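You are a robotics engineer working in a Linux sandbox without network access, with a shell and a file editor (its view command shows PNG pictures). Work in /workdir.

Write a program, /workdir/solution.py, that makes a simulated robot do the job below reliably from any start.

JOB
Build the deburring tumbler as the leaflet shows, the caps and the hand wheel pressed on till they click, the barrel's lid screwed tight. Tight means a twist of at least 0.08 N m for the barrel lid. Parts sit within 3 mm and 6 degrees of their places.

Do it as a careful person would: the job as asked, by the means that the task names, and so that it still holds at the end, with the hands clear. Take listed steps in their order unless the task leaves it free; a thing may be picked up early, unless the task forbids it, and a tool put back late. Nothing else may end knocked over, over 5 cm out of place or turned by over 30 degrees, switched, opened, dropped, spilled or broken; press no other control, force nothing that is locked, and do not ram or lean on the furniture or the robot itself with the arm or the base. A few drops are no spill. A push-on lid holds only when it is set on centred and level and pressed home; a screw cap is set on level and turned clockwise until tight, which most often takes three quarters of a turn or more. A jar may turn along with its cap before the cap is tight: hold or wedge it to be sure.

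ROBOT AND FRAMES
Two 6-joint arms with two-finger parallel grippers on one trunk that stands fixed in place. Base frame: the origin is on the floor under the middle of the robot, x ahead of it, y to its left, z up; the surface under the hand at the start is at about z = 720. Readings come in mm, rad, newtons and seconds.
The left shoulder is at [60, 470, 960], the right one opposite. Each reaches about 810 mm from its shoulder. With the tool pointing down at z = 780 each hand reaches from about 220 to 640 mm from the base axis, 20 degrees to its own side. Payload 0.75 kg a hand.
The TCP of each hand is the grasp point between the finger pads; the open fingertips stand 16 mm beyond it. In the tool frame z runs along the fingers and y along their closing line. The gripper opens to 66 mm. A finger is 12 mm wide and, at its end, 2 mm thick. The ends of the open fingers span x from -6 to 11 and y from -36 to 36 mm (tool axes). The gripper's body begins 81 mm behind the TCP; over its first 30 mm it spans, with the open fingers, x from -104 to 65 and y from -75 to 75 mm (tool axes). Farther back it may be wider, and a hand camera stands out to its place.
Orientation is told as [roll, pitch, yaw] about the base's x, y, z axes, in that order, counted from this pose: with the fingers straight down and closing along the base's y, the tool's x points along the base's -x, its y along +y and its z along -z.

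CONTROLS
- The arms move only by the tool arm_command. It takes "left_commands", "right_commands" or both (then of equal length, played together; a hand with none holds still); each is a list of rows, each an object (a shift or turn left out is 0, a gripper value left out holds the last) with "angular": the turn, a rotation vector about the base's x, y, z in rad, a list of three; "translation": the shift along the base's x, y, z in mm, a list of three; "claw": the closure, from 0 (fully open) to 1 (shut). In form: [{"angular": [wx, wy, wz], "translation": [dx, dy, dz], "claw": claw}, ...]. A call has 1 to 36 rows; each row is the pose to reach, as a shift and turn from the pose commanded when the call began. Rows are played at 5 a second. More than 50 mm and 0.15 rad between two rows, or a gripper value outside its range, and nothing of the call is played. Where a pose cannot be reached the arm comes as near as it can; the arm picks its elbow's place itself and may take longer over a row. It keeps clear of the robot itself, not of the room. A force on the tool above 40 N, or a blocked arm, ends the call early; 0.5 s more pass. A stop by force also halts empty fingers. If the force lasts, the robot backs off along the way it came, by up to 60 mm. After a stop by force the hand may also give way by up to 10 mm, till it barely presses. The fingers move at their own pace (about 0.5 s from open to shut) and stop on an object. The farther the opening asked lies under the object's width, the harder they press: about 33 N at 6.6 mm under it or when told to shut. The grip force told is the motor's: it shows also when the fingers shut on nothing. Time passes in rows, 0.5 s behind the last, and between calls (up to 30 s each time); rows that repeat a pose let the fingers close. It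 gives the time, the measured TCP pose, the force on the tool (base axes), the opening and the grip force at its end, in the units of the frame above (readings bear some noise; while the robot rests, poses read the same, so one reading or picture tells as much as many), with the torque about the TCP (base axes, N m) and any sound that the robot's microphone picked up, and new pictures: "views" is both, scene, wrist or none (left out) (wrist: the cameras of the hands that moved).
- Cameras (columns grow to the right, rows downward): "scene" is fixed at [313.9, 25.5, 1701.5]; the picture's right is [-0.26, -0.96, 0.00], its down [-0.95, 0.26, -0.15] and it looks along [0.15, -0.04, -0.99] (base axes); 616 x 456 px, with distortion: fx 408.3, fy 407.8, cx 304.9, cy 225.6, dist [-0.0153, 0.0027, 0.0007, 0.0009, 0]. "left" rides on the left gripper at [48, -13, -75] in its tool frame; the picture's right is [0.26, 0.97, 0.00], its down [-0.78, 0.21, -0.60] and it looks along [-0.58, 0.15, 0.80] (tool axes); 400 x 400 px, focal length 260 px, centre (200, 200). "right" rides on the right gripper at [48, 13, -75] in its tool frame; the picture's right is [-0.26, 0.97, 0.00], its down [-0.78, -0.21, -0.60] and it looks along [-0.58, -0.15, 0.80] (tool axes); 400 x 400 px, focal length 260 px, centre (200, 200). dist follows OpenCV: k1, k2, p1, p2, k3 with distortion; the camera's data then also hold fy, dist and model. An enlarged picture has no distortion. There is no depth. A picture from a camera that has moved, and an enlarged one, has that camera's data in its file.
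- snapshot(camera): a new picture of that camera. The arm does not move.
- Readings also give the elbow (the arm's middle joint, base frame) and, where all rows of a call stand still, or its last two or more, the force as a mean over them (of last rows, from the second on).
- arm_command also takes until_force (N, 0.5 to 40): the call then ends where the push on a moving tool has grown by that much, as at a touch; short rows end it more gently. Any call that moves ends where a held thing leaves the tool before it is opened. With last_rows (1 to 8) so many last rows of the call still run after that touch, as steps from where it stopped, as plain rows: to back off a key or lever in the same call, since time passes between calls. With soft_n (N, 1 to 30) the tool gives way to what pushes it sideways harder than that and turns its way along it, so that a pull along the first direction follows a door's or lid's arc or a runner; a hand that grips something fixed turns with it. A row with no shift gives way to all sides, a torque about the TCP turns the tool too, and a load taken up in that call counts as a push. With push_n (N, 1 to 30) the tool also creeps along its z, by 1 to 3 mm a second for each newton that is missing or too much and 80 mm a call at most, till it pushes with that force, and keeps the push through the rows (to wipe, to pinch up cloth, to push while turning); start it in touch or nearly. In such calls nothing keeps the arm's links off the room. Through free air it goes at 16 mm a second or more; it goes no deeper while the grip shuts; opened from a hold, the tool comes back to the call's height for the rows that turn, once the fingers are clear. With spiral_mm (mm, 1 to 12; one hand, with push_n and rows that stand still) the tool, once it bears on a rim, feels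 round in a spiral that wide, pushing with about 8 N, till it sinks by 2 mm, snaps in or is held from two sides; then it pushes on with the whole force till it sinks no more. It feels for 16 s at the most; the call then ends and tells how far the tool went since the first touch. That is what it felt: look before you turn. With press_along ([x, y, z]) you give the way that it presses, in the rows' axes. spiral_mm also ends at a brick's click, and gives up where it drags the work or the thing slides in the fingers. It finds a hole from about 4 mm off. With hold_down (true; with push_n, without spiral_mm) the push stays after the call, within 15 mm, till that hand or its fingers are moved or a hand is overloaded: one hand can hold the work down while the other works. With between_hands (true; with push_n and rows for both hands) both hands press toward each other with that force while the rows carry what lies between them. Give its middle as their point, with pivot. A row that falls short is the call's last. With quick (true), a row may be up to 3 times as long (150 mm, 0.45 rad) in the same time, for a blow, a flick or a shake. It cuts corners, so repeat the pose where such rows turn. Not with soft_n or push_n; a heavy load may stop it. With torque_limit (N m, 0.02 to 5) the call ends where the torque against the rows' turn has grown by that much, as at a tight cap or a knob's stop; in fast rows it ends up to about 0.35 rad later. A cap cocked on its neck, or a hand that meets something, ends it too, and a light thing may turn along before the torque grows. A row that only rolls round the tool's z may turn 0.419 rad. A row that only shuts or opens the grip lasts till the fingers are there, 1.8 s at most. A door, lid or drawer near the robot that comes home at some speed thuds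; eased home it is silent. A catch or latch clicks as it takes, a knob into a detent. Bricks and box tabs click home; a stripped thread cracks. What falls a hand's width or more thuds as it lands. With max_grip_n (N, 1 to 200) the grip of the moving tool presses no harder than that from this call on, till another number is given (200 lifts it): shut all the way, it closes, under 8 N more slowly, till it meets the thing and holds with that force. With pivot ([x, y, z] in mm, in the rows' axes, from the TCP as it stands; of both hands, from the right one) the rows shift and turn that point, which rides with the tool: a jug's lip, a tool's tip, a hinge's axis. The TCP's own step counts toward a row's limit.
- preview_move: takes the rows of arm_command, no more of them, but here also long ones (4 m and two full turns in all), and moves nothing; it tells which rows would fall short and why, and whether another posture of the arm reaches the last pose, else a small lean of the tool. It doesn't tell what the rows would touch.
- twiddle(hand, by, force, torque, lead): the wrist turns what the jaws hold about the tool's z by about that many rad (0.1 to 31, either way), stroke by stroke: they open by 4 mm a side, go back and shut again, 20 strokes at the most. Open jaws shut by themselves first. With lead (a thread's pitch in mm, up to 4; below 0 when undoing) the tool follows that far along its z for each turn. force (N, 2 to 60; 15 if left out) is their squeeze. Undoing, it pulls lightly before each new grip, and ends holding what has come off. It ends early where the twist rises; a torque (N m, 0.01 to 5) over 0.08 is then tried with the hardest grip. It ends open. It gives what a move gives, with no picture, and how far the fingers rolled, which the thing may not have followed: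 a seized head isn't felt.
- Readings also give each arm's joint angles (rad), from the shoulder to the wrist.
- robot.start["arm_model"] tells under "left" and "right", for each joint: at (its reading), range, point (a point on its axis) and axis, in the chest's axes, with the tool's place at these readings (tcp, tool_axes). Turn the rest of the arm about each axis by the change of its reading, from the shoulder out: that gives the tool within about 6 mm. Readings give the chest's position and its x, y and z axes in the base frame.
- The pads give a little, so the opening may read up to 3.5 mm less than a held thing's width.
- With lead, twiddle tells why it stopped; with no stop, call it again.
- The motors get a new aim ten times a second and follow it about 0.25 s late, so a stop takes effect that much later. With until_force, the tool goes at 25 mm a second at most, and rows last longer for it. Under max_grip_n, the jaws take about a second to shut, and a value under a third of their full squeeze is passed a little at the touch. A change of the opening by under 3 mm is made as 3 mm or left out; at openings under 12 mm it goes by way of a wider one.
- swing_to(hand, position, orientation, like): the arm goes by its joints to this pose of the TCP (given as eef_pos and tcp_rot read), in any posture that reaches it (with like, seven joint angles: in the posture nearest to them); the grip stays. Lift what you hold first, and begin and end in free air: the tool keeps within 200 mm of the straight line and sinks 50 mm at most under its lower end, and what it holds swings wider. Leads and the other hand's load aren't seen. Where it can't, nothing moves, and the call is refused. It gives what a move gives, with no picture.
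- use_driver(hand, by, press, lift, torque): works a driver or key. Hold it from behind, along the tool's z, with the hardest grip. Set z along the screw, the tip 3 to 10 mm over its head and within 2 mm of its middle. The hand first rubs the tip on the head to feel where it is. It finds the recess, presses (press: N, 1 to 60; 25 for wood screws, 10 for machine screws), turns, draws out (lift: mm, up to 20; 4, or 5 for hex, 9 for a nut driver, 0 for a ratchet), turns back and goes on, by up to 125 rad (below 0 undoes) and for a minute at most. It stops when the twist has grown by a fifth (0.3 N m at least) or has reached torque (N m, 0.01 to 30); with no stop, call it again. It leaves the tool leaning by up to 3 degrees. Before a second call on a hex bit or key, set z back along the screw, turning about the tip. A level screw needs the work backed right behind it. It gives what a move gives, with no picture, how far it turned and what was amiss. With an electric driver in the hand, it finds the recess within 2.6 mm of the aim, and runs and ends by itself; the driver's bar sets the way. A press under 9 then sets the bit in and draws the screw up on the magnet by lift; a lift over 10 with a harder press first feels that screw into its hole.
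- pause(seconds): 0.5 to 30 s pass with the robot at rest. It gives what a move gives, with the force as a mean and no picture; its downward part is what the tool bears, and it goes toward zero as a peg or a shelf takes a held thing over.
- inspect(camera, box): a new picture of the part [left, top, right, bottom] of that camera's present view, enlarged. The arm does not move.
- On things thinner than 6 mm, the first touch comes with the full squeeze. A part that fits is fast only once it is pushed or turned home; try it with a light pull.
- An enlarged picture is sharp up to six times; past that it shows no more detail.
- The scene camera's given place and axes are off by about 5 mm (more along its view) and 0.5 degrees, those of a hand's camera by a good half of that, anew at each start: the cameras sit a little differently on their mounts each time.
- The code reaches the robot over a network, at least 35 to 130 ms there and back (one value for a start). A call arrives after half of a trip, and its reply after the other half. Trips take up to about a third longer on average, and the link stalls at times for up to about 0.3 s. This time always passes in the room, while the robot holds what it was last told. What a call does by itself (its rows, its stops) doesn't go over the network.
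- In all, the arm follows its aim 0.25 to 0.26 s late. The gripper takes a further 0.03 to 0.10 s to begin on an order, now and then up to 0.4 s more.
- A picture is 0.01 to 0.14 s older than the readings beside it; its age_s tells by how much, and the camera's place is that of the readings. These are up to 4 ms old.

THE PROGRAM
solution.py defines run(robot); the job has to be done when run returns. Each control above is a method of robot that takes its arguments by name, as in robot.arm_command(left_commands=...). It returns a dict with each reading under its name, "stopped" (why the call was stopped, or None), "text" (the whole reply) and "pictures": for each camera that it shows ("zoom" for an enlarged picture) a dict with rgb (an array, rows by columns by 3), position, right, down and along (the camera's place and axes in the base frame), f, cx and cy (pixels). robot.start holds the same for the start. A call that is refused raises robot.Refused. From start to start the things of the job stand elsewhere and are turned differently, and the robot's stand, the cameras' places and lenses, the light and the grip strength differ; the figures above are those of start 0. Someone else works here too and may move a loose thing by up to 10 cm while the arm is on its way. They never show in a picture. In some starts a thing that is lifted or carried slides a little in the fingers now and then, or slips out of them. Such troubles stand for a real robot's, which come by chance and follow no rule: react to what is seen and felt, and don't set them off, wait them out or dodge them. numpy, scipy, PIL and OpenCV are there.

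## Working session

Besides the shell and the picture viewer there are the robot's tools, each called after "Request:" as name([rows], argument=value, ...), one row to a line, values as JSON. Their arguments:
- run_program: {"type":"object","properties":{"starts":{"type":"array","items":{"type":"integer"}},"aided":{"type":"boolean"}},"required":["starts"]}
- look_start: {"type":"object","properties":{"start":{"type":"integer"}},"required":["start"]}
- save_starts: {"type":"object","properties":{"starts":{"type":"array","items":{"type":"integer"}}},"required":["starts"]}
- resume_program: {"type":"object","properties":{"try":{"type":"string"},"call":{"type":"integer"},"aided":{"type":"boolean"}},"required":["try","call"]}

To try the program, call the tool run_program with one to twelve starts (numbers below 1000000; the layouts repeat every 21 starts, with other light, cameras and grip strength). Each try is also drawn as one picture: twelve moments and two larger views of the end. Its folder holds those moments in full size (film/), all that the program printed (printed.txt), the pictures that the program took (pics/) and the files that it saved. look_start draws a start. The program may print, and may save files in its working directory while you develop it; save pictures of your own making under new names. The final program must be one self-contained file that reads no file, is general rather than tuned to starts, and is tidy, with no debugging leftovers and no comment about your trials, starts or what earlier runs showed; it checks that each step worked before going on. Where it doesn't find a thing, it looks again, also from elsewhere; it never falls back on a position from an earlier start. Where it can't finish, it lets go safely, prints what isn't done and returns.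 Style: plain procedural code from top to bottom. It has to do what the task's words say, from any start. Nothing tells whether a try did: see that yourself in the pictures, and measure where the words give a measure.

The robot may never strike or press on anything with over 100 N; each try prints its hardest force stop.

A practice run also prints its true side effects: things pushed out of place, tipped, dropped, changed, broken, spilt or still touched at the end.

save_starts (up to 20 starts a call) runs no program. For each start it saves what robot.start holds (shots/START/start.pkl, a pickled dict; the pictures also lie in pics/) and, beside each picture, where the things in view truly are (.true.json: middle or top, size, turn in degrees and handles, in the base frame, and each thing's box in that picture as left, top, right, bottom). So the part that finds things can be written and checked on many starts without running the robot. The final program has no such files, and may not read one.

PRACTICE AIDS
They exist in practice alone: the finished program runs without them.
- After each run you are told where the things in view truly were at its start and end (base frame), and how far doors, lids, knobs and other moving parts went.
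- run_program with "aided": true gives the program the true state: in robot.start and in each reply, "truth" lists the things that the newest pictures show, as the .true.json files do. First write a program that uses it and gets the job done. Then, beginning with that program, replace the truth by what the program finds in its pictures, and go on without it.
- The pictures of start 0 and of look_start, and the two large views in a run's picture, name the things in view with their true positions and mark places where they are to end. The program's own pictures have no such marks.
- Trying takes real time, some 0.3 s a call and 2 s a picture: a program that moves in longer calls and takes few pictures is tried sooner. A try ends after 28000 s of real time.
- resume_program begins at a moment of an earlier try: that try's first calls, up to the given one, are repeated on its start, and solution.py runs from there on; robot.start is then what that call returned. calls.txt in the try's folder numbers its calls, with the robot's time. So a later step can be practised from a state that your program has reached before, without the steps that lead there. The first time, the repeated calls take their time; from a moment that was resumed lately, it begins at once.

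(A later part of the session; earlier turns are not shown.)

```bash
cd /workdir && cat src/f_motion.py src/g_room.py src/h_planning.py
```

```text
# ---------------------------------------------------------------- moving
# A joint moves only when its aim leads it by its friction's worth, so each aim is set ahead by that much.

STIFFNESS = np.array([72.0, 195.0, 175.0, 40.0, 42.0, 20.0])


def slack(arm, joints):
    """The middle and the half width of the range of leads under which each joint stands still."""
    tool, axes, points = chain(arm, joints)
    wrist, tip = np.cross(axes, points[4] - points)[:, 2], np.cross(axes, tool[:3, 3] - points)[:, 2]
    sag = (wrist * [0, 23.0, 21.1, 0, 0, 0] + tip * [0, 17.6, 7.9, 43.7, 18.8, 0]) * 1e-6
    return sag, np.array([2.7, 2.75, 10.3, 2.2, 2.7, 1.9]) * 1e-3 + abs(sag) * [0, 0.57, -0.53, 0, 0, 0]


def at_rest(arm, joints):
    """The aim under which the joints stay, pressing on nothing."""
    return joints + slack(arm, joints)[0]


def joints_for(hand, target, near=None):
    """The readings at which the hand truly is at the target."""
    arm = S.arms[hand]
    flange = target @ inverse(S.things[hand].local)
    near = (arm.joints if near is None else near) + arm.offsets
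    joints = posture(arm, flange, near, 603.0, -0.02)
    if joints is None:
        raise Trouble(f"the {hand} arm cannot reach {np.round(target[:3, 3])}")
    return refine(arm, flange, joints, near[3]) - arm.offsets


def cut_short(hand, reply):
    return reply["stopped"] or (hand + " hand out of reach" in reply["text"] and "out of reach")


def command(aims, claw=None, **options):
    """Plays a list of joint aims for each hand that is given."""
    for hand, path in aims.items():
        start = forward(S.arms[hand], S.arms[hand].aim)
        steps = [difference(forward(S.arms[hand], joints), start) for joints in path]
        options[hand + "_commands"] = [dict(translation=step[:3].tolist(), angular=step[3:].tolist(),
                                            **({} if claw is None else {"claw": claw})) for step in steps]
    reply = take_readings(S.robot.arm_command(**options))
    for hand, path in aims.items():
        arm = S.arms[hand]
        arm.aim = path[-1]
        if cut_short(hand, reply):
            arm.aim, arm.wish, arm.bias, arm.in_step = at_rest(arm, arm.joints), arm.joints, np.zeros(6), False
    return reply


def take_aim(hand):
    """Makes the commanded pose known again, in free air."""
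    arm = S.arms[hand]
    if not arm.in_step:
        arm.aim = at_rest(arm, arm.joints)
        aim = forward(arm, arm.aim)
        take_readings(S.robot.swing_to(hand=hand, position=aim[:3, 3].tolist(), like=S.readings[hand + "_joint angles"],
                                       orientation=Rotation.from_matrix(aim[:3, :3] @ FLIP).as_euler("xyz").tolist()))
        arm.in_step = True


def lead(hand, path, start):
    """The aims under which the joints follow a path."""
    arm = S.arms[hand]
    centre, band = slack(arm, start)
    share, aims = np.clip((arm.aim - arm.bias - start - centre) / band, -1, 1), []
    for last, joints in zip([start, *path], path):
        centre, band = slack(arm, joints)
        share = np.clip(share + (joints - last) / 0.0012, -1, 1)
        aims.append(joints + centre + share * band)
    return aims


def paced(hand, path, pace):
    """Points along a joint path, one for each row, that start and stop gently."""
    poses = [forward(S.arms[hand], joints) for joints in path]
    steps = np.array([difference(b, a) for a, b in zip(poses, poses[1:])])
    rows = np.r_[0, np.cumsum(np.max([np.linalg.norm(steps[:, :3], axis=1) / pace,
                                      np.linalg.norm(steps[:, 3:], axis=1) / min(0.1, pace / 150),
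                                      abs(np.diff(path, axis=0)).max(1) / 0.15], axis=0) + 1e-6)]
    count = int(np.ceil(rows[-1])) + 2
    speed = np.minimum(1.0, np.minimum(np.arange(count) + 1, count - np.arange(count)) / 3)
    marks = np.cumsum(speed) / speed.sum() * rows[-1]
    return np.array([np.interp(marks, rows, column) for column in np.transpose(path)]).T


def divided(arm, aims):
    """The aims, with more between those that lie too far apart for one row."""
    result = [arm.aim]
    for aim in aims:
        step = difference(forward(arm, aim), forward(arm, result[-1]))
        result += list(np.linspace(result[-1], aim, int(max(norm(step[:3]) / 45, norm(step[3:]) / 0.13)) + 2)[1:])
    return result[1:]


def follow(hand, path, pace=30.0, claw=None, bias=np.zeros(6)):
    """Moves along a joint path, at about pace mm a row.  The bias is a further lead, which makes a force."""
    arm = S.arms[hand]
    aims = lead(hand, paced(hand, path, pace), path[0])
    aims = divided(arm, aims + np.linspace(arm.bias, bias, 4)[np.minimum(np.arange(len(aims)) + 1, 3)])
    arm.wish, arm.bias = path[-1], bias
    for part in np.array_split(aims, (len(aims) + 35) // 36):
        reason = cut_short(hand, command({hand: part}, claw))
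        if reason:
            raise Trouble(f"the {hand} arm did not get there: {reason}")


def straight(hand, start, targets):
    """A joint path that takes the tool along lines from one pose to the next."""
    path = [start]
    for target in targets:
        now = forward(S.arms[hand], path[-1] + S.arms[hand].offsets) @ S.things[hand].local
        step = difference(target, now)
        count = int(max(norm(step[:3]) / 20, norm(step[3:]) / 0.08)) + 1
        for share in np.arange(1, count + 1) / count:
            path.append(joints_for(hand, nudged(now, step * share), path[-1]))
    return path


def move(hand, target, pace=15.0, claw=None):
    follow(hand, straight(hand, S.arms[hand].joints, [target]), pace, claw)


def bias_for(arm, force, point):
    """The lead that makes the hand push with a force (N) at a point."""
    return jacobian(arm, arm.joints + arm.offsets, point)[:3].T @ force / 1000 / STIFFNESS


def press(hand, targets, force, point, pace=1.5):
    """Goes through poses while pushing."""
    follow(hand, straight(hand, S.arms[hand].wish, targets), pace, bias=bias_for(S.arms[hand], force, point))


def bear(hand, target, force, point):
    """Holds a pose for long, pushing; the aims do not lead, or the joints would creep after them."""
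    arm = S.arms[hand]
    arm.wish, arm.bias = joints_for(hand, target, arm.wish), bias_for(arm, force, point)
    aim = at_rest(arm, arm.wish) + arm.bias
    command({hand: np.linspace(arm.aim, aim, int(abs(aim - arm.aim).sum() / 0.02) + 2)[1:]})


def relax(hand):
    """Stops pressing, and stays."""
    arm = S.arms[hand]
    rest = at_rest(arm, arm.joints)
    command({hand: np.linspace(arm.aim, rest, int(abs(rest - arm.aim).sum() / 0.06) + 3)[1:]})
    arm.wish, arm.bias = arm.joints, np.zeros(6)


def trim(hand, target, tolerance=(1.0, 1.0, 1.5), tries=5):
    """Corrects the hand's pose in small steps, each time moving only the joints that are off."""
    arm = S.arms[hand]
    extra = np.zeros(6)
    for _ in range(tries):
        miss = difference(target, place(hand))
        if np.all(abs(miss[:3]) < tolerance) and norm(miss[3:]) < 0.7 * DEG:
            return
        before, (centre, band) = arm.joints, slack(arm, arm.joints)
        slope = jacobian(arm, arm.joints) / np.r_[np.broadcast_to(tolerance, 3), [0.6 * DEG] * 3][:, None]
        wanted, chosen = miss / np.r_[np.broadcast_to(tolerance, 3), [0.6 * DEG] * 3], np.ones(6, bool)
        for _ in range(6):
            step = np.zeros(6)
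            step[chosen] = np.linalg.solve(slope[:, chosen].T @ slope[:, chosen] + 400 * np.eye(chosen.sum()),
                                           slope[:, chosen].T @ wanted)
            least = np.where(chosen, abs(step), 1).argmin()
            if abs(step[least]) > 0.002 or chosen.sum() == 1:
                break
            chosen[least] = False
        command({hand: [before + step + centre + np.sign(step) * (band + extra)]})
        arm.wish = arm.joints
        extra = np.where(chosen & (abs(arm.joints - before) < 0.3 * abs(step)), extra + 0.002, 0)


def set_claw(hand, width):
    command({hand: [S.arms[hand].aim]}, float(np.clip(1 - width / 66, 0, 1)))


def shut(hand, width, force=200):
    """Shuts the fingers on something that is about so wide."""
    command({hand: [S.arms[hand].aim]}, 1.0, max_grip_n=force)
    if S.arms[hand].width > width + 2.5:
        command({hand: [S.arms[hand].aim] * 4}, 1.0)
    if not width - 6 < S.arms[hand].width < width + 2.5:
        raise Trouble(f"the {hand} fingers stopped at {S.arms[hand].width} mm, not at about {width}")

# ---------------------------------------------------------------- keeping clear of things

def cloud(shape):
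    """Points all over a shape's surface."""
    if not hasattr(shape, "cloud"):
        points, gap = [], float(np.clip(shape.radius / 12, 3, 9))
        for body in shape.bodies:
            for a, b, c in body[ConvexHull(body).simplices]:
                count = int(max(norm(b - a), norm(c - a), norm(c - b)) / gap) + 1
                u, v = np.nonzero(np.add.outer(np.arange(count + 1), np.arange(count + 1)) <= count)
                points.append(a + np.outer(u, b - a) / count + np.outer(v, c - a) / count)
        points = np.vstack(points)
        shape.cloud = np.vstack([points[np.unique(np.round(points / gap), axis=0, return_index=True)[1]], *shape.bodies])
    return shape.cloud


def carrier(name):
    while name is not None and name not in HANDS:
        name = S.things[name].parent
    return name


def obstacles(hand, ignore=()):
    """Shape, inverse pose and middle of everything that does not move with this hand."""
    return [(thing.shape, inverse(place(name)), middle(name)) for name, thing in S.things.items()
            if thing.shape and carrier(name) != hand and name not in ignore]


def gap_to(points, things, most=40.0):
    """How near the points come to the things, up to a limit."""
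    low, high = points.min(0), points.max(0)
    for shape, back, centre in things:
        if norm(centre - np.clip(centre, low, high)) < shape.radius + most:
            near = points[((points - centre) ** 2).sum(1) < (shape.radius + max(most, 0)) ** 2]
            if len(near):
                local = apply(back, near)
                most = min([most] + [(local @ planes[:, :3].T + planes[:, 3]).max(1).min() for planes in shape.solids])
    return float(most)


def over_table(points):
    """How far the points keep above the table, or beyond its near edge."""
    local = apply(inverse(place("edge")), points)
    return np.maximum(local[:, 2], -local[:, 1] - 8).min()


def hand_gaps(tool, width, things):
    """The room around the fingers and around the rest of the hand, in a pose of the tool."""
    fingers, body = apply(tool, cloud(finger_shape(round(width)))), apply(tool, cloud(HAND))
    return gap_to(fingers, things), min(gap_to(body, things), over_table(body))


def load_of(hand):
    return [name for name, thing in S.things.items() if thing.shape and carrier(name) == hand and name != hand
            and name != hand + " fingers"]


def travel(hand, target, claw=None, pace=30.0):
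    """Goes to a pose in free air, on the lowest arc that keeps clear of everything."""
    take_aim(hand)
    arm = S.arms[hand]
    goal = joints_for(hand, target, np.zeros(6))
    points = np.vstack([cloud(HAND), cloud(finger_shape(round(arm.width))), cloud(finger_shape(66))]
                       + [apply(inverse(place(hand)) @ place(name), cloud(S.things[name].shape)) for name in load_of(hand)])
    things = obstacles(hand)

    def room(joints):
        moved = apply(forward(arm, joints + arm.offsets), points)
        return min(gap_to(moved, things, 30), over_table(moved))

    shares = np.linspace(0, 1, 25)
    onward = np.clip((shares - 0.08) / 0.84, 0, 1)
    needed = np.minimum(22, np.minimum(room(arm.joints) + shares * 100, room(goal) + (1 - shares) * 100) - 3)
    best = None
    for lift in (0, 0.05, 0.1, 0.16, 0.24, 0.34):
        path = arm.joints + np.outer(onward if lift else shares, goal - arm.joints)
        path[:, 1] -= lift * np.sqrt(np.clip(np.minimum(shares, 1 - shares) / 0.25, 0, 1))
        short = max(need - room(joints) for joints, need in zip(path[1:-1], needed[1:-1]))
        if best is None or short < best[0]:
            best = short, path
        if short <= 0:
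            break
    if best[0] > 14:
        raise Trouble(f"the {hand} arm has no free way to {np.round(target[:3, 3])}")
    follow(hand, best[1], pace, claw)


def park(hand):
    """Takes a hand out of the way, and out of the scene camera's sight of the table."""
    shoulder = S.arms[hand].shoulder
    target = pose(shoulder + [270, -40 * np.sign(shoulder[1]), 0], aimed(0, 0))
    if norm(place(hand)[:3, 3] - target[:3, 3]) > 40:
        travel(hand, target)


def gaze(hand, point, rotation, distance):
    """The tool's pose, with these axes, whose camera looks straight at the point."""
    camera = pose(rotation=rotation) @ S.things[hand + " camera"].local
    return pose(point - camera[:3, 2] * distance - camera[:3, 3], rotation)


def easy_posture(hand, tool, reach=593.0, near=np.zeros(6)):
    """Joints for a pose well within reach, or None."""
    joints = posture(S.arms[hand], tool, near, reach, 0.005)
    return None if joints is None or abs(joints[3]) > 2.2 or joints[2] > 2.62 else joints

# ---------------------------------------------------------------- choosing a grip

PAD = np.array([3.9, 0.0, 10.0])
LYING = pose(rotation=np.c_[Z, -Y, X])
SLANT = 20 * DEG
AXIS = 77.8
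BARREL = pose([43.3, 0, AXIS], turn(-Y * np.pi / 2))
LID_HOME = 86.0


def kind(name):
    return name.split()[0]


def grips(height, azimuth, tilts, width, frame=np.eye(4), cost=0.0, short=0.0, skews=(0,)):
    """Ways to hold a part, the best first: the tool's pose in the part's frame.

    The pads are at the given height, short of the part's axis by so much.  With a skew the hand comes in askew,
    and the part turns to face the fingers as they close.
    """
    result = []
    for skew in skews:
        for tilt in tilts:
            rotation = aimed(azimuth * DEG, tilt * DEG)
            tool = pose(Z * height - turn(Z * azimuth * DEG) @ X * short - rotation @ PAD, rotation)
            result.append(SimpleNamespace(
                tool=inverse(frame) @ tool, approach=inverse(frame) @ pose(rotation=turn(Z * skew * DEG)) @ tool,
                width=width, opening=min(66, width + 14 + abs(skew) / 3), tilt=tilt,
                cost=cost + abs(tilt - tilts[0]) / 60 + abs(skew) / 8))
    return result


ROLLERS = ("drive", "idle")
ROUND = ("wheel", "barrel", "lid")
ROLLER_GRIPS = grips(0, 180, (15, 10, 5, 25, 35, 40, 45), 18, LYING) + grips(0, 0, (0, 10, -10), 18, LYING, 1) \
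    + grips(0, 180, (25, 15, 35), 18, LYING, 1.5, short=18)
FITTING_GRIPS = {
    "pan": grips(18.5, 180, (10, 0, 20), 57),
    "block": grips(33, 180, (25, 20, 30), 24),
    "drive": ROLLER_GRIPS,
    "idle": ROLLER_GRIPS,
    "cap": grips(9.5, 180, (20, 15, 10, 25), 30),
    "wheel": grips(13, 180, (-25, -20, -30, -15, -35), 40),
    "barrel": grips(66, 180, (78, 74, 82, 86), 56),
    "lid": grips(9, 180, (70, 66, 74), 33, short=1.5)}
MOVING_GRIPS = {
    "pan": grips(18.5, 180, (10, 0, 20, 30, 40), 57),
    "block": grips(36, 180, (20, 10, 0, 30, 40, 50), 24) + grips(27, 90, (20, 10, 0, 30, 40, 50), 16)
    + grips(40, 180, (50, 58), 24, cost=1.5, short=3, skews=(0, 12, -12, 24, -24))
    + grips(29, 90, (48, 55), 16, cost=1.5, short=5, skews=(0, 12, -12, 24, -24)),
    "cap": grips(9.5, 180, (10, 0, 20, 30, 40), 30) + grips(9.5, 90, (10, 0, 20, 30, 40), 22),
    "wheel": grips(13, 180, (10, 0, 20, 30, 40), 40),
    "barrel": grips(70, 180, (40, 30, 20, 50, 60, 65), 56) + grips(76, 180, (65, 60, 70), 56, cost=1.5, short=4)
    + grips(78, 180, (65, 70), 56, cost=3, short=10),
    "lid": grips(9, 180, (10, 0, 20, 30, 40), 33)}


# The ways a part can lie, the one in which it is taken for fitting first.
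UPRIGHT, ON_SIDE, ON_EDGE, OVERTURNED = np.eye(3), LYING[:3, :3], turn(Z * np.pi / 2) @ turn(X * np.pi / 2), turn(Y * np.pi)
RESTS = {"pan": [UPRIGHT, ON_SIDE, ON_EDGE, OVERTURNED], "block": [UPRIGHT, ON_SIDE, ON_EDGE, OVERTURNED],
         "cap": [UPRIGHT, ON_SIDE, ON_EDGE, OVERTURNED], "wheel": [UPRIGHT, ON_SIDE, OVERTURNED],
         "lid": [UPRIGHT, ON_SIDE, OVERTURNED], "barrel": [UPRIGHT, ON_SIDE], "drive": [ON_SIDE], "idle": [ON_SIDE]}
# The lines along which a part can be gripped from all round: height on its axis, azimuth of the hand, width.
SPANS = {"pan": [(10, 180, 57)], "block": [(23, 180, 24), (21, 90, 16)], "cap": [(6.5, 180, 30), (9, 90, 22)],
         "wheel": [(12, 180, 40)], "lid": [(7, 180, 33)], "barrel": [(48, 180, 56)], "drive": [(0, 180, 18)],
         "idle": [(0, 180, 18)]}


def resting(part, rotation):
    """The pose of a part that lies with these axes on the level z = 0, around the origin."""
    shape = SHAPES[part]
    centre = rotation @ shape.middle
    return pose([-centre[0], -centre[1], -(np.vstack(shape.bodies) @ rotation[2]).min()], rotation)


def turning_grips(name):
    """Ways to hold a part that has fallen, or is to be turned over."""
    result, shape = [], S.things[name].shape
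    for height, azimuth, width in SPANS[kind(name)]:
        for tilt in range(-180, 180, 15):
            for short in (0, 2.5, 5):
                grip = grips(height, azimuth, (tilt,), width, cost=short / 4)[0]
                grip.tool = grip.approach = backed(grip.tool, short)
                if gap_to(apply(inverse(grip.tool), cloud(shape)), [(HAND, np.eye(4), HAND.middle)]) > 5:
                    result.append(grip)
    return result


def symmetries(hand, name, frame, rolls):
    """Turns about its axis that leave a part as it is, each with its cost.

    A round part is taken facing the arm if it stands, and from above or with one of the rolls if it lies.
    """
    if kind(name) in ROUND and abs(frame[2, 2]) > 0.7:
        facing = (bearing(hand, frame[:3, 3]) - heading(-frame[:3, 0])) * np.sign(frame[2, 2])
        options = [(turn(Z * (facing + step * 15 * DEG)), 0) for step in range(-6, 7)]
    elif kind(name) in ROUND + ROLLERS:
        options = [(turn(Z * (roll + half) * DEG) @ turn(X * flip), abs(roll) / 15)
                   for roll in rolls for half in (0, 180) for flip in ((0, np.pi) if name == "idle" else (0,))]
    else:
        options = [(np.eye(3), 0), (turn(Z * np.pi), 0)]
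    return [(pose(rotation=rotation), cost) for rotation, cost in options]


def backed(tool, distance):
    return shifted(tool, -tool[:3, 2] * distance)


def strain(hand, tool):
    """How awkward it is for the arm to come to a pose and to lift from it; infinite if it cannot."""
    if tool[2, 2] > 0:
        return np.inf
    joints, postures = np.zeros(6), []
    for at in (backed(tool, 40), tool, shifted(tool, Z * 40)):
        joints = easy_posture(hand, at, near=joints)
        if joints is None:
            return np.inf
        postures.append(joints)
    span = norm(apply(tool, S.arms[hand].wrist) - S.arms[hand].shoulder)
    stretch = max(0, span - 560) / 30 + max(0, postures[1][1] - 1.1) * 15
    return 0.4 * abs(postures[1][3]) + np.ptp(postures, axis=0)[3] + 0.25 * abs(joints[5]) + stretch


def surroundings(name):
    """All obstacles but a part and the hands."""
    return obstacles("", [name] + [hand + part for hand in HANDS for part in ("", " fingers")])


def crowding(hand, name, tool, opening):
    """How near the hand comes to other things at a grip and on the way in; infinite if too near."""
    if over_table(apply(tool, np.vstack(finger_shape(round(opening)).bodies))) < 0.3:
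        return np.inf
    things = surroundings(name)
    fingers, body = np.min([hand_gaps(backed(tool, back), opening, things) for back in (0, 20, 40)], axis=0)
    return np.inf if fingers < 1 or body < 5 else 4 / fingers + 10 / body


def easiest(hand, name, frame, tool, opening, rolls=(0,)):
    """The effort of a grip on a part in the given pose, and which of the part's like sides to take."""
    options = [(strain(hand, frame @ change @ tool) + cost, change) for change, cost in symmetries(hand, name, frame, rolls)]
    best = np.inf, None
    for effort, change in sorted(options, key=lambda option: option[0]):
        if effort < best[0]:
            effort += crowding(hand, name, frame @ change @ tool, opening)
            best = min(best, (effort, change), key=lambda option: option[0])
    return best


def takings(hands, name, start, choices):
    """The ways to take a part in a pose, the easiest first: effort, hand, grip and side."""
    result = []
    for hand in hands:
        for grip in choices:
            effort, side = easiest(hand, name, start, grip.approach, grip.opening, (0, 10, -10, 20, -20))
            if effort < np.inf:
                result.append((effort + grip.cost, hand, grip, side))
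    return sorted(result, key=lambda option: option[0])


def choose(name, options, goal):
    """The best of these takings whose grip also brings the part to the goal, or None."""
    best = None
    for effort, hand, grip, taken in options:
        if effort < (best.effort if best else np.inf):
            more, side = easiest(hand, name, goal, grip.tool, grip.width + 5)
            if effort + more < (best.effort if best else np.inf):
                best = SimpleNamespace(name=name, effort=effort + more, hand=hand, grip=grip, taken=taken,
                                       goal=goal @ side, detour=False)
    return best


def choose_fitting(hand, name, start, goal):
    return choose(name, takings([hand], name, start, FITTING_GRIPS[kind(name)]), goal)


def free_spots(name, rest):
    """Spots along the table's near edge, the roomiest first, each with the poses in which the part has room there."""
    things, points = surroundings(name), cloud(S.things[name].shape)
    yaws = (0,) if kind(name) in ROUND and rest is not ON_SIDE else (0, 25, -25, 50, -50)
    yaws += (180, 205, 155) if rest is not UPRIGHT and len(yaws) > 1 else ()
    abreast, spots = apply(inverse(place("edge")), place("base")[:3, 3])[0], []
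    for x in range(-90, 211, 30):
        for y in (80, 60) if x < 120 else (80, 120, 160, 200):
            spot = place("edge") @ pose([abreast + x, y, 0])
            stages = [spot @ resting(kind(name), turn(Z * yaw * DEG) @ rest) for yaw in yaws]
            room = gap_to(apply(stages[0], points), things)
            if room > 12:
                spots.append((abs(x) / 30 - room, spot, [stage for stage in stages if gap_to(apply(stage, points), things, 9) > 8]))
    return [spot[1:] for spot in sorted(spots, key=lambda spot: spot[0])]


def choose_detour(hand, name, goal):
    """The best way to put a part where the hand can take it on to its goal, or else a quarter turn nearer to that."""
    part, now = kind(name), inverse(place("table")) @ place(name)
    standing = part in MOVING_GRIPS and now[2, 2] > 0.995 and abs(now[2, 3]) < 2
    choices = MOVING_GRIPS[part] if standing else turning_grips(name)
    options = takings(HANDS, name, place(name), choices)
    for rank, rest in enumerate(RESTS[part][:1 if standing else None] if options else ()):
        plans = []
        for spot, stages in free_spots(name, rest):
            for stage in stages:
                plan = choose(name, options, stage)
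                if plan and rank:
                    nearer = spot @ resting(part, ON_SIDE if rest is OVERTURNED else UPRIGHT)
                    onward = choose(name, takings(["right"], name, stage, choices), nearer)
                else:
                    onward = plan and choose_fitting(hand, name, stage, goal)
                if onward:
                    plan.effort, plan.detour = plan.effort + onward.effort + 0.5 + 5 * rank, True
                    plans.append(plan)
            if len(plans) >= 8:
                break
        if plans:
            return min(plans, key=lambda plan: plan.effort)
    return None


def choose_way(hand, names, goal):
    """A way to bring one of these parts to the goal, straight or by a detour.

    Those farthest back go first, before the growing tumbler stands in the way.
    """
    plans = []
    for name in sorted(names, key=lambda name: -apply(inverse(place("edge")), middle(name))[1]):
        plans += filter(None, [choose_fitting(hand, name, place(name), goal)])
        if all(plan.effort > 4 and kind(name) not in ROLLERS for plan in plans):
            plans += filter(None, [choose_detour(hand, name, goal)])
        if any(plan.effort < 7 for plan in plans):
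            break
    if not plans:
        raise Trouble(f"no grip takes the {kind(names[0])} to its place")
    return min(plans, key=lambda plan: plan.effort)
```

```bash
cd /workdir && cat src/i_handling.py src/j_fitting.py
```

```text
# ---------------------------------------------------------------- picking up and putting down

def loose_parts():
    return [name for name in PARTS if name in S.things and S.things[name].shape and name not in S.fitted
            and not carrier(name)]


def hand_view(hand):
    view = snapshot(hand)
    observe(view, hand + " fingers")
    return view


def check_table(view):
    """Makes sure that the picture shows no bare wood where a thing should stand; it tells of each spot once."""
    view.place = place(view.camera + " camera")
    for name in ["base"] + loose_parts():
        inside = outline(view, S.things[name].shape, place(name))
        scale = view.focal / norm(middle(name) - view.place[:3, 3])
        bare = likeness(view, "wood")[grown(1 - inside, 4 * scale) == 0]
        if len(bare) < 60 * scale ** 2 or bare.sum() < min(0.9 * len(bare), 1000 * scale ** 2) \
                or any(norm(spot - middle(name)) < 8 for spot in S.doubted):
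            continue
        share = observe(view, name)
        if share is not None and share < 0.35:
            S.doubted.append(middle(name))
            raise Trouble(f"the {name} is no longer where it was")


def pushes(name, *sizes):
    """Upsets of a part that lies on something: for each size, a shift (mm) and a turn (degrees)."""
    upright = kind(name) in ROUND and abs(place(name)[2, 2]) > 0.7
    return [stirred(name, spread([shift, shift, 0], [0, 0, 0 if upright else angle])) for shift, angle in sizes]


def aim_at(hand, name):
    """Looks at a part before the fingers; it may have been pushed a little."""
    view = hand_view(hand)
    if not seen(view, name, 0.45, pushes(name, (1.5, 2), (6, 7))):
        raise Trouble(f"the {name} is not where it was")
    return view


def grasp(plan):
    """Shuts the fingers on a part, after a last look at it."""
    name, hand, grip = plan.name, plan.hand, plan.grip
    relabel(name, plan.taken)
    travel(hand, backed(place(name) @ grip.approach, 40), claw=0.0)
    check_table(aim_at(hand, name))
    check_table(scene_view(apply(place("base"), WORK_AREA)))
    set_claw(hand, grip.opening)
    move(hand, backed(place(name) @ grip.approach, 28))
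    move(hand, place(name) @ grip.approach, 10)
    trim(hand, place(name) @ grip.approach)
    view = hand_view(hand)
    if not seen(view, name, 0.3) or norm(difference(place(name) @ grip.approach, place(hand))[:3]) > 4:
        move(hand, backed(place(hand), 40))
        raise Trouble(f"the {name} is not between the fingers")
    plan.origin = place(name) @ grip.approach @ inverse(grip.tool)
    shut(hand, grip.width)
    hold(hand, name, grip)


def take(plan):
    say("==== take", plan.name, plan.hand, plan.grip.tilt, plan.grip.width, round(plan.effort, 1), inbase(plan.name))
    if plan.hand != S.busy:
        park(S.busy)
        S.busy = plan.hand
    grasp(plan)
    S.carried[plan.hand] = plan
    move(plan.hand, shifted(place(plan.hand), Z * 30))
    check_hold(plan.name, hand_view(plan.hand))


def hold(hand, name, grip):
    """The part now rides in the hand, centred and squared by the fingers."""
    adopt(name, hand)
    thing, ideal = S.things[name], inverse(grip.tool)
    spot = apply(grip.tool, PAD)
    rotation = turn(Y * turn_vector(thing.local[:3, :3] @ ideal[:3, :3].T)[1]) @ ideal[:3, :3]
    thing.local = pose(apply(thing.local, spot) * [1, 0, 1] - rotation @ spot, rotation)
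    about_pads = lever(thing.local, PAD)
    rows = np.zeros((6, len(S.covariance)))
    rows[:, thing.slot] = np.linalg.inv(about_pads) @ np.diag([1, 0, 1, 0, 1, 0]) @ about_pads
    rewrite(name, rows)
    shake(name, spread([0.4, 0.2, 0.4], [0.4, 0.7, 0.4]))


def shaken(name, sigma, slide=np.zeros(6)):
    """The covariance of a held part's move about the pads, by this much in the tool's axes."""
    root = np.linalg.solve(lever(S.things[name].local, PAD), np.c_[np.diag(sigma), slide])
    return root @ root.T


def shake(name, sigma):
    S.covariance[S.things[name].slot, S.things[name].slot] += shaken(name, sigma)


def check_hold(name, view):
    """Looks at a held part, which may have slid in the fingers.  Tells whether it found it."""
    hand = carrier(name)
    if S.arms[hand].width < 5:
        raise Trouble(f"the {name} has slipped out of the fingers")
    down = np.r_[place(hand)[2, :3] * [1, 0, 1], 0, 0, 0]
    found = seen(view, name, 0.5, [shaken(name, spread([shift, 0.1, shift], [0.2, swing, 0.2]), down * slide)
                                   for shift, slide, swing in ((0.4, 1.5, 1.5), (1.5, 3, 4), (2, 6, 15))])
    say("hold", name, found, fmt(difference(S.things[name].local, inverse(S.carried[hand].grip.tool))))
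    return found


def tool_for(name, goal):
    """The pose of the hand that brings its part to the goal."""
    return goal @ inverse(S.things[name].local)


def let_go(name, parent, opening):
    """Opens the fingers and backs away."""
    hand = carrier(name)
    relax(hand)
    set_claw(hand, opening)
    adopt(name, parent)
    S.carried.pop(hand, None)
    move(hand, backed(place(hand), 35))


def put_down(name, spot):
    """Sets a held part down at a pose, and looks at it."""
    hand = carrier(name)
    travel(hand, shifted(tool_for(name, spot), Z * 25))
    view = hand_view(hand)
    check_hold(name, view)
    check_table(view)
    goal = tool_for(name, spot)
    move(hand, shifted(goal, Z * 4), 10)
    trim(hand, shifted(goal, Z * 4), 2.0)
    move(hand, shifted(goal, Z * -1), 3)
    press(hand, [shifted(goal, Z * -2)], -2 * Z, place(name)[:3, 3])
    let_go(name, "table", S.carried[hand].grip.opening)
    put(name, "table", pose(np.r_[place(name)[:2, 3], spot[2, 3]], spot[:3, :3]), spread([0.5, 0.5, 0.03], 0.03))
    aim_at(hand, name)


def fetch(hand, names, goal):
    """Takes one of the parts with a grip that reaches the goal, moving it nearer first if need be."""
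    plan = choose_way(hand, names, goal)
    if plan.detour:
        take(plan)
        put_down(plan.name, plan.goal)
        plan = choose([hand], plan.name, place(plan.name), goal, FITTING_GRIPS[kind(plan.name)])
        if plan is None:
            raise Trouble(f"no grip takes the {kind(names[0])} to its place")
    take(plan)
    return plan


def view_from(hand, point, azimuth, spin, distance):
    """Takes a hand to where its camera looks at the point.  Tells whether there is such a pose."""
    for tilt in np.arange(0, 0.8, 0.1):
        tool = gaze(hand, point, aimed(bearing(hand, point) + azimuth, tilt, spin), distance)
        if easy_posture(hand, tool, 580) is not None and min(hand_gaps(tool, 66, obstacles(hand))) > 25:
            travel(hand, tool, claw=0.0)
            return True
    return False


def calibrate(hand):
    """Learns the arm's and its camera's errors from several views of the base."""
    good = 0
    for azimuth, spin, distance in ((0, 0, 270), (0.5, 0, 215), (-0.5, 0, 215), (0, 0.3, 200)):
        if view_from(hand, apply(place("base"), [0, 0, 20]), azimuth, spin, distance):
            view = hand_view(hand)
            if not good:
                balance_colours(view)
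            good += seen(view, "base")
    if good < 2:
        raise Trouble(f"the {hand} camera does not see the base where it was")
    S.calibrated.add(hand)

# ---------------------------------------------------------------- fitting parts
# A part is lowered leaning and a little beside its place, so that one edge dips in.  It is then slid along till
# that edge meets its wall, where the rest follows.  Shifts, leans (degrees) and forces are in the base's axes.

def posed(name, goal, shift, lean=(0, 0)):
    """The tool's pose that holds a part so far from its goal, with its top leaning toward x and y."""
    rotation = turn(np.array([-lean[1], lean[0], 0]) * DEG)
    return tool_for(name, place("base") @ pose(goal[:3, 3] + shift, rotation @ goal[:3, :3]))


def offset(name, goal):
    return (inverse(place("base")) @ place(name))[:3, 3] - goal[:3, 3]


def hover(name, goal, shift, lean, way=Z):
    """Brings a held part to just before its place, and looks at both."""
    hand, S.sounds = carrier(name), []
    travel(hand, posed(name, goal, shift + way * 22, lean))
    move(hand, posed(name, goal, shift + way * 3, lean))
    view = hand_view(hand)
    stir("base", spread([0.2, 0.2, 0], [0, 0, 0.1]))
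    if not seen(view, "base", 0.3):
        check_table(scene_view(apply(place("base"), WORK_AREA)))
    if not check_hold(name, view):
        raise Trouble(f"the {name} has slipped in the fingers")
    trim(hand, posed(name, goal, shift, lean), 1.2)
    say("hover", offset(name, goal))


def guide(name, goal, shift, lean=(0, 0), force=(0, 0, 0)):
    """Leads a held part on while pushing it.  Gives how far it then is from its goal."""
    press(carrier(name), [posed(name, goal, shift, lean)], place("base")[:3, :3] @ force, place(name)[:3, 3])
    say("guide", shift, force, "->", offset(name, goal), place("base")[:3, :3].T @ S.readings[carrier(name) + "_contact_force"])
    return offset(name, goal)


def sink(name, goal):
    """Sinks the pan or a block into its hollow.  Tells whether it went in."""
    side = 1 if goal[1, 3] > 5 else -1
    lean, sweep = (np.array([-2, 2.5 * side]), 4.0) if name == "pan" else (np.array([-6, 4.5 * side]), 2.3)
    hover(name, goal, np.array([sweep, -2.5 * side, 15]), lean)
    guide(name, goal, [sweep, -2.5 * side, 9], lean)
    guide(name, goal, [sweep, -2.5 * side, 8], lean, [0, 0, -3])
    guide(name, goal, [-sweep, 1.5 * side, 7], lean, [-1, 2.5 * side, -3.5])
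    if guide(name, goal, [-sweep / 2, side, 3], lean / 2, [0, side, -3.5])[2] > 7:
        return False
    return guide(name, goal, [0, 0, -1], force=[0, 0, -5])[2] < 3.5


def lay_roller(name, goal):
    lean = np.array([-7, 0])
    hover(name, goal, np.array([4.0, 0, 25]), lean)
    guide(name, goal, [4, 0, 12], lean)
    guide(name, goal, [-2.5, 0, 11], lean)
    guide(name, goal, [-2, 0, 1])
    return guide(name, goal, [0, 0, -1], force=[0, 0, -3])[2] < 2.5


def poise(name, goal, shift, lean, above=0.0):
    """Brings a held part to an exact pose, by way of one a little higher."""
    guide(name, goal, np.array(shift) + Z * above, lean)
    trim(carrier(name), posed(name, goal, shift, lean), 0.8)
    say("poise", offset(name, goal))


def heard(sound):
    return any(sound in line for line in S.sounds)


def click_cap(name, goal):
    side = np.sign(goal[1, 3])
    lean = np.array([0, 14 * side])
    hover(name, goal, np.array([0, 3.0 * side, 16]), lean)
    poise(name, goal, [0, 3 * side, 9.3], lean, 2)
    poise(name, goal, [0, -1.8 * side, 9.3], lean, 0.5)
    if guide(name, goal, [0, -2 * side, 6], lean * -0.15)[2] > 8.5 or guide(name, goal, [0, -side, 3])[2] > 7:
        return False
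    poise(name, goal, [0, 0, 3.5], (0, 0))
    for force in range(3, 34, 3):
        guide(name, goal, [0, 0, -1 - force / 10], force=[0, 0, -force])
        if heard("snap"):
            return True
        if norm(S.readings["right_contact_force"]) > 35:
            return False
    return False


def look(hand, *names):
    view = hand_view(hand)
    return all([seen(view, name, 0.4) for name in names])


def brace_roller():
    """The left hand grips the drive roller, far from the wheel."""
    spot, things, options = apply(place("base"), [-30, -21, 47.3]), obstacles("left", ["drive"]), []
    for spin in (90, -90):
        for tilt in range(30, 61, 5):
            rotation = place("base")[:3, :3] @ aimed(90 * DEG, tilt * DEG, spin * DEG)
            tool = pose(spot - rotation @ PAD, rotation)
            fingers, body = hand_gaps(tool, 28, things)
            if fingers > 0.5 and body > 8:
                options.append((strain("left", tool) + tilt / 30, spin, tool))
    effort, _, tool = min(options, key=lambda option: option[:2], default=(np.inf, 0, None))
    if effort == np.inf:
        raise Trouble("the left hand cannot get at the drive roller")
    local = inverse(place("base")) @ tool
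    travel("left", backed(tool, 45), claw=1 - 28 / 66)
    look("left", "base", "drive")
    move("left", backed(place("base") @ local, 14))
    look("left", "base", "drive")
    trim("left", backed(place("base") @ local, 14))
    move("left", place("base") @ local, 5)
    trim("left", place("base") @ local)
    shut("left", 18)
    relax("left")


def push_together(forces, points, rests):
    """Each hand pushes with its force, and makes up for how far it has drifted across the roller."""
    aims, axes = {}, place("base")[:3, :3]
    for hand, force, point, rest, across in zip(HANDS, forces, points, rests, ([0, 0.5, 0], [0, 0.5, 0.5])):
        arm = S.arms[hand]
        drift = axes @ (axes.T @ difference(place(hand), rest)[:3] * across)
        arm.wish = joints_for(hand, shifted(forward(arm, arm.wish + arm.offsets) @ S.things[hand].local, -drift), arm.wish)
        arm.bias = bias_for(arm, axes @ force, point)
        aims[hand] = at_rest(arm, arm.wish) + arm.bias
    count = int(max(abs(aims[hand] - S.arms[hand].aim).max() for hand in HANDS) / 0.008) + 2
    return command({hand: np.linspace(S.arms[hand].aim, aims[hand], count + 1)[1:] for hand in HANDS})


def push_wheel(name, goal):
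    lean = np.array([-10, 0])
    hover(name, goal, np.array([17, 0, 1.5]), lean, X)
    guide(name, goal, [11.5, 0, 1.5], lean)
    guide(name, goal, [9, 0, -0.5], lean)
    guide(name, goal, [6, 0, -0.5])
    if guide(name, goal, [1.5, 0, 0], force=[-1.5, 0, 0])[0] > 6:
        return False
    relax("right")
    brace_roller()
    points, rests = (apply(place("left"), PAD), place(name)[:3, 3]), [place(hand) for hand in HANDS]
    wishes, snapped = [S.arms[hand].wish for hand in HANDS], False
    for force in range(2, 32, 2):
        side = min(force, 10.5)
        down = min(3 + force / 2 + 0.7 * (force - side), 23)
        reply = push_together(([side, 0, -down], [-force, 0, -1]), points, rests)
        snapped = heard("snap")
        R = place("base")[:3, :3]
        say(force, down, offset(name, goal), R.T @ difference(place("left"), rests[0])[:3],
            R.T @ S.readings["right_contact_force"], R.T @ S.readings["left_contact_force"])
        if snapped or reply["stopped"] or norm(offset(name, goal)) > 7 \
                or max(norm(reply[hand + "_contact_force"]) for hand in HANDS) > 35:
            break
    for hand, wish in zip(HANDS, wishes):
        S.arms[hand].wish = wish
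    push_together(np.zeros((2, 3)), points, [place(hand) for hand in HANDS])
    relax("left")
    set_claw("left", 28)
    move("left", backed(place("left"), 45))
    park("left")
    return snapped


def swivelled(goal, point, angle):
    """The barrel's pose with its neck raised by an angle about a point on it."""
    return pose(apply(goal, point), turn(Y * angle)) @ pose(-apply(goal, point)) @ goal


def lay_barrel(name, goal):
    """The barrel comes down bottom first, then swivels in the fingers till it lies flat."""
    heel, pads = [-23, 0, 0], apply(inverse(S.things[name].local), PAD)
    hover(name, swivelled(goal, heel, SLANT), np.array([0, 0, 7]), (0, 0))
    guide(name, swivelled(goal, heel, SLANT), [0, 0, 0])
    rotation = place("right")[:3, :3]
    way = [pose(apply(place("base") @ swivelled(goal, heel, angle), pads) - rotation @ PAD, rotation)
           for angle in np.linspace(SLANT, 0, 4)[1:]]
    for part in (way[:2], way[2:]):
        press("right", part, -2 * Z, apply(place("right"), PAD))
        say("swivel", apply(inverse(place("base")) @ place("right"), PAD) - apply(goal, pads), S.readings["right_contact_force"])
    press("right", [shifted(way[-1], -Z)], -5 * Z, apply(place("right"), PAD))
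    miss = apply(inverse(place("base")) @ place("right"), PAD) - apply(goal, pads)
    say("swivel", miss, S.readings["right_contact_force"])
    settle(name, "right", inverse(place("right")) @ place("base") @ shifted(goal, X * miss[0]), spread([0.5, 0.5, 1.5], 1))
    return miss[2] < 3



# ---------------------------------------------------------------- the lid
# The left hand holds the lid still, and the right hand turns the barrel into it, stroke by stroke.

def roll_pose(roll):
    """The right hand at the barrel, rolled about the barrel's axis."""
    return backed(place("base") @ pose([10, 0, AXIS], turn(X * roll * DEG)) @ grips(0, 180, (18,), 56)[0].tool, 1.0)


def roll_hand(start, end):
    follow("right", straight("right", S.arms["right"].wish, [roll_pose(roll) for roll in np.linspace(start, end, 5)]), 12)


def grip_barrel():
    """The right hand takes hold of the barrel on the rollers, and centres it between their flanges."""
    travel("right", backed(roll_pose(0), 45), claw=0.0)
    stir("barrel", spread(0.7, 0.5))
    look("right", "base", "barrel")
    move("right", roll_pose(0), 8)
    trim("right", roll_pose(0), 0.7)
    shut("right", 56)
    adopt("barrel", "right")
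    shake("barrel", spread([0.3, 1, 0.5], [1, 0.3, 1]))
    look("right", "barrel")
    say("grip", offset("barrel", BARREL))
    centred = pose(place("base")[:3, :3] @ -offset("barrel", BARREL)) @ place("right")
    press("right", [centred], np.zeros(3), centred[:3, 3])
    say("seat", offset("barrel", BARREL))


def set_lid(name, goal):
    """Hooks the lid's near edge over the neck, and pushes the lid on."""
    way = goal[:3, 0]
    look("left", "barrel", name)
    mouth = pose(apply(inverse(place("base")) @ place("barrel"), [0, 0, 98]), goal[:3, :3])
    say("mouth", mouth[:3, 3])
    leaning = pose(mouth[:3, 3], turn(np.cross(way, X) * 10 * DEG) @ goal[:3, :3])
    poise(name, leaning, 2.5 * way - 5 * X, (0, 0))
    guide(name, leaning, 2.5 * way + 3 * X, force=X)
    guide(name, leaning, -1.5 * way + 3 * X, force=2 * X - 3 * way)
    guide(name, mouth, -0.5 * way + 7 * X, force=3 * X)
    if guide(name, mouth, 7 * X, force=3 * X)[0] > 3.5:
        return True
    guide(name, mouth, -8 * X)
    return False


def lid_height():
    """How far the lid's rim is from the barrel's bottom, as the left camera sees it."""
    loosen("barrel", spread([0.1, 0.1, 0.5], [0.1, 0.1, 0]))
    if not seen(snapshot("left"), "barrel"):
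        raise Trouble("the barrel is not in line with the lid")
    return -S.things["barrel"].local[2, 3]


def tighten(name, goal):
    """Turns the barrel till the lid is drawn home and the twist rises.  Tells whether it came to that."""
    settle("barrel", name, pose([0, 0, -92]), spread([0.3, 0.3, 1.5], [0.5, 0.5, 0]))
    rolls, heights, twists = np.linspace(22, -22, 4), [], []
    for stroke in range(36):
        set_claw("right", 64)
        heights.append(lid_height())
        home = heights[-1] < LID_HOME + 1.5
        say("height", heights[-1], offset("barrel", BARREL))
        if home and stroke > 1 and heights[-2] - heights[-1] < 0.1:
            return True
        if stroke > 7 and heights[-8] - heights[-1] < 0.5:
            return False
        press("left", [posed(name, goal, X * (LID_HOME - heights[-1]) - 0.5 * Z)], np.zeros(3), place(name)[:3, 3])
        roll_hand(rolls[-1] if stroke else 0, rolls[0])
        shut("right", 56, 14)
        twists.append([])
        for start, end in zip(rolls, rolls[1:]):
            roll_hand(start, end)
            twists[-1].append(place("base")[:3, 0] @ S.readings["right_wrist_torque"])
            say("twist", twists[-1][-1], place("base")[:3, 0] @ S.readings["left_wrist_torque"], S.readings["right_grip_force"])
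            free = np.median([earlier[len(twists[-1]) - 1] for earlier in twists[:-1]]) if stroke else 0.25
            if home and twists[-1][-1] > free + 0.2:
                return True
    return False


def screw_lid(name, goal):
    way = goal[:3, 0]
    hover(name, goal, -20 * X + 2 * way, (0, 0), way)
    grip_barrel()
    if not any(set_lid(name, goal) for _ in range(3)):
        let_go("barrel", "base", 66)
        park("right")
        return False
    return finish_lid(name, goal)


def finish_lid(name, goal):
    S.carried.pop("left", None)
    tight = tighten(name, goal)
    set_claw("right", 66)
    height = lid_height()
    say("final height", height)
    move("right", backed(place("right"), 45))
    settle("barrel", "base", BARREL, spread([0.5, 0.5, 1.5], [0.7, 0.7, 0]))
    set_claw("left", 50)
    settle(name, "barrel", pose([0, 0, height], turn(-Z * 45 * DEG)), spread([0.2, 0.2, 0.3], [0.3, 0.3, 0]))
    move("left", backed(place("left"), 45))
    park("left")
    return tight and height < LID_HOME + 1.2
```

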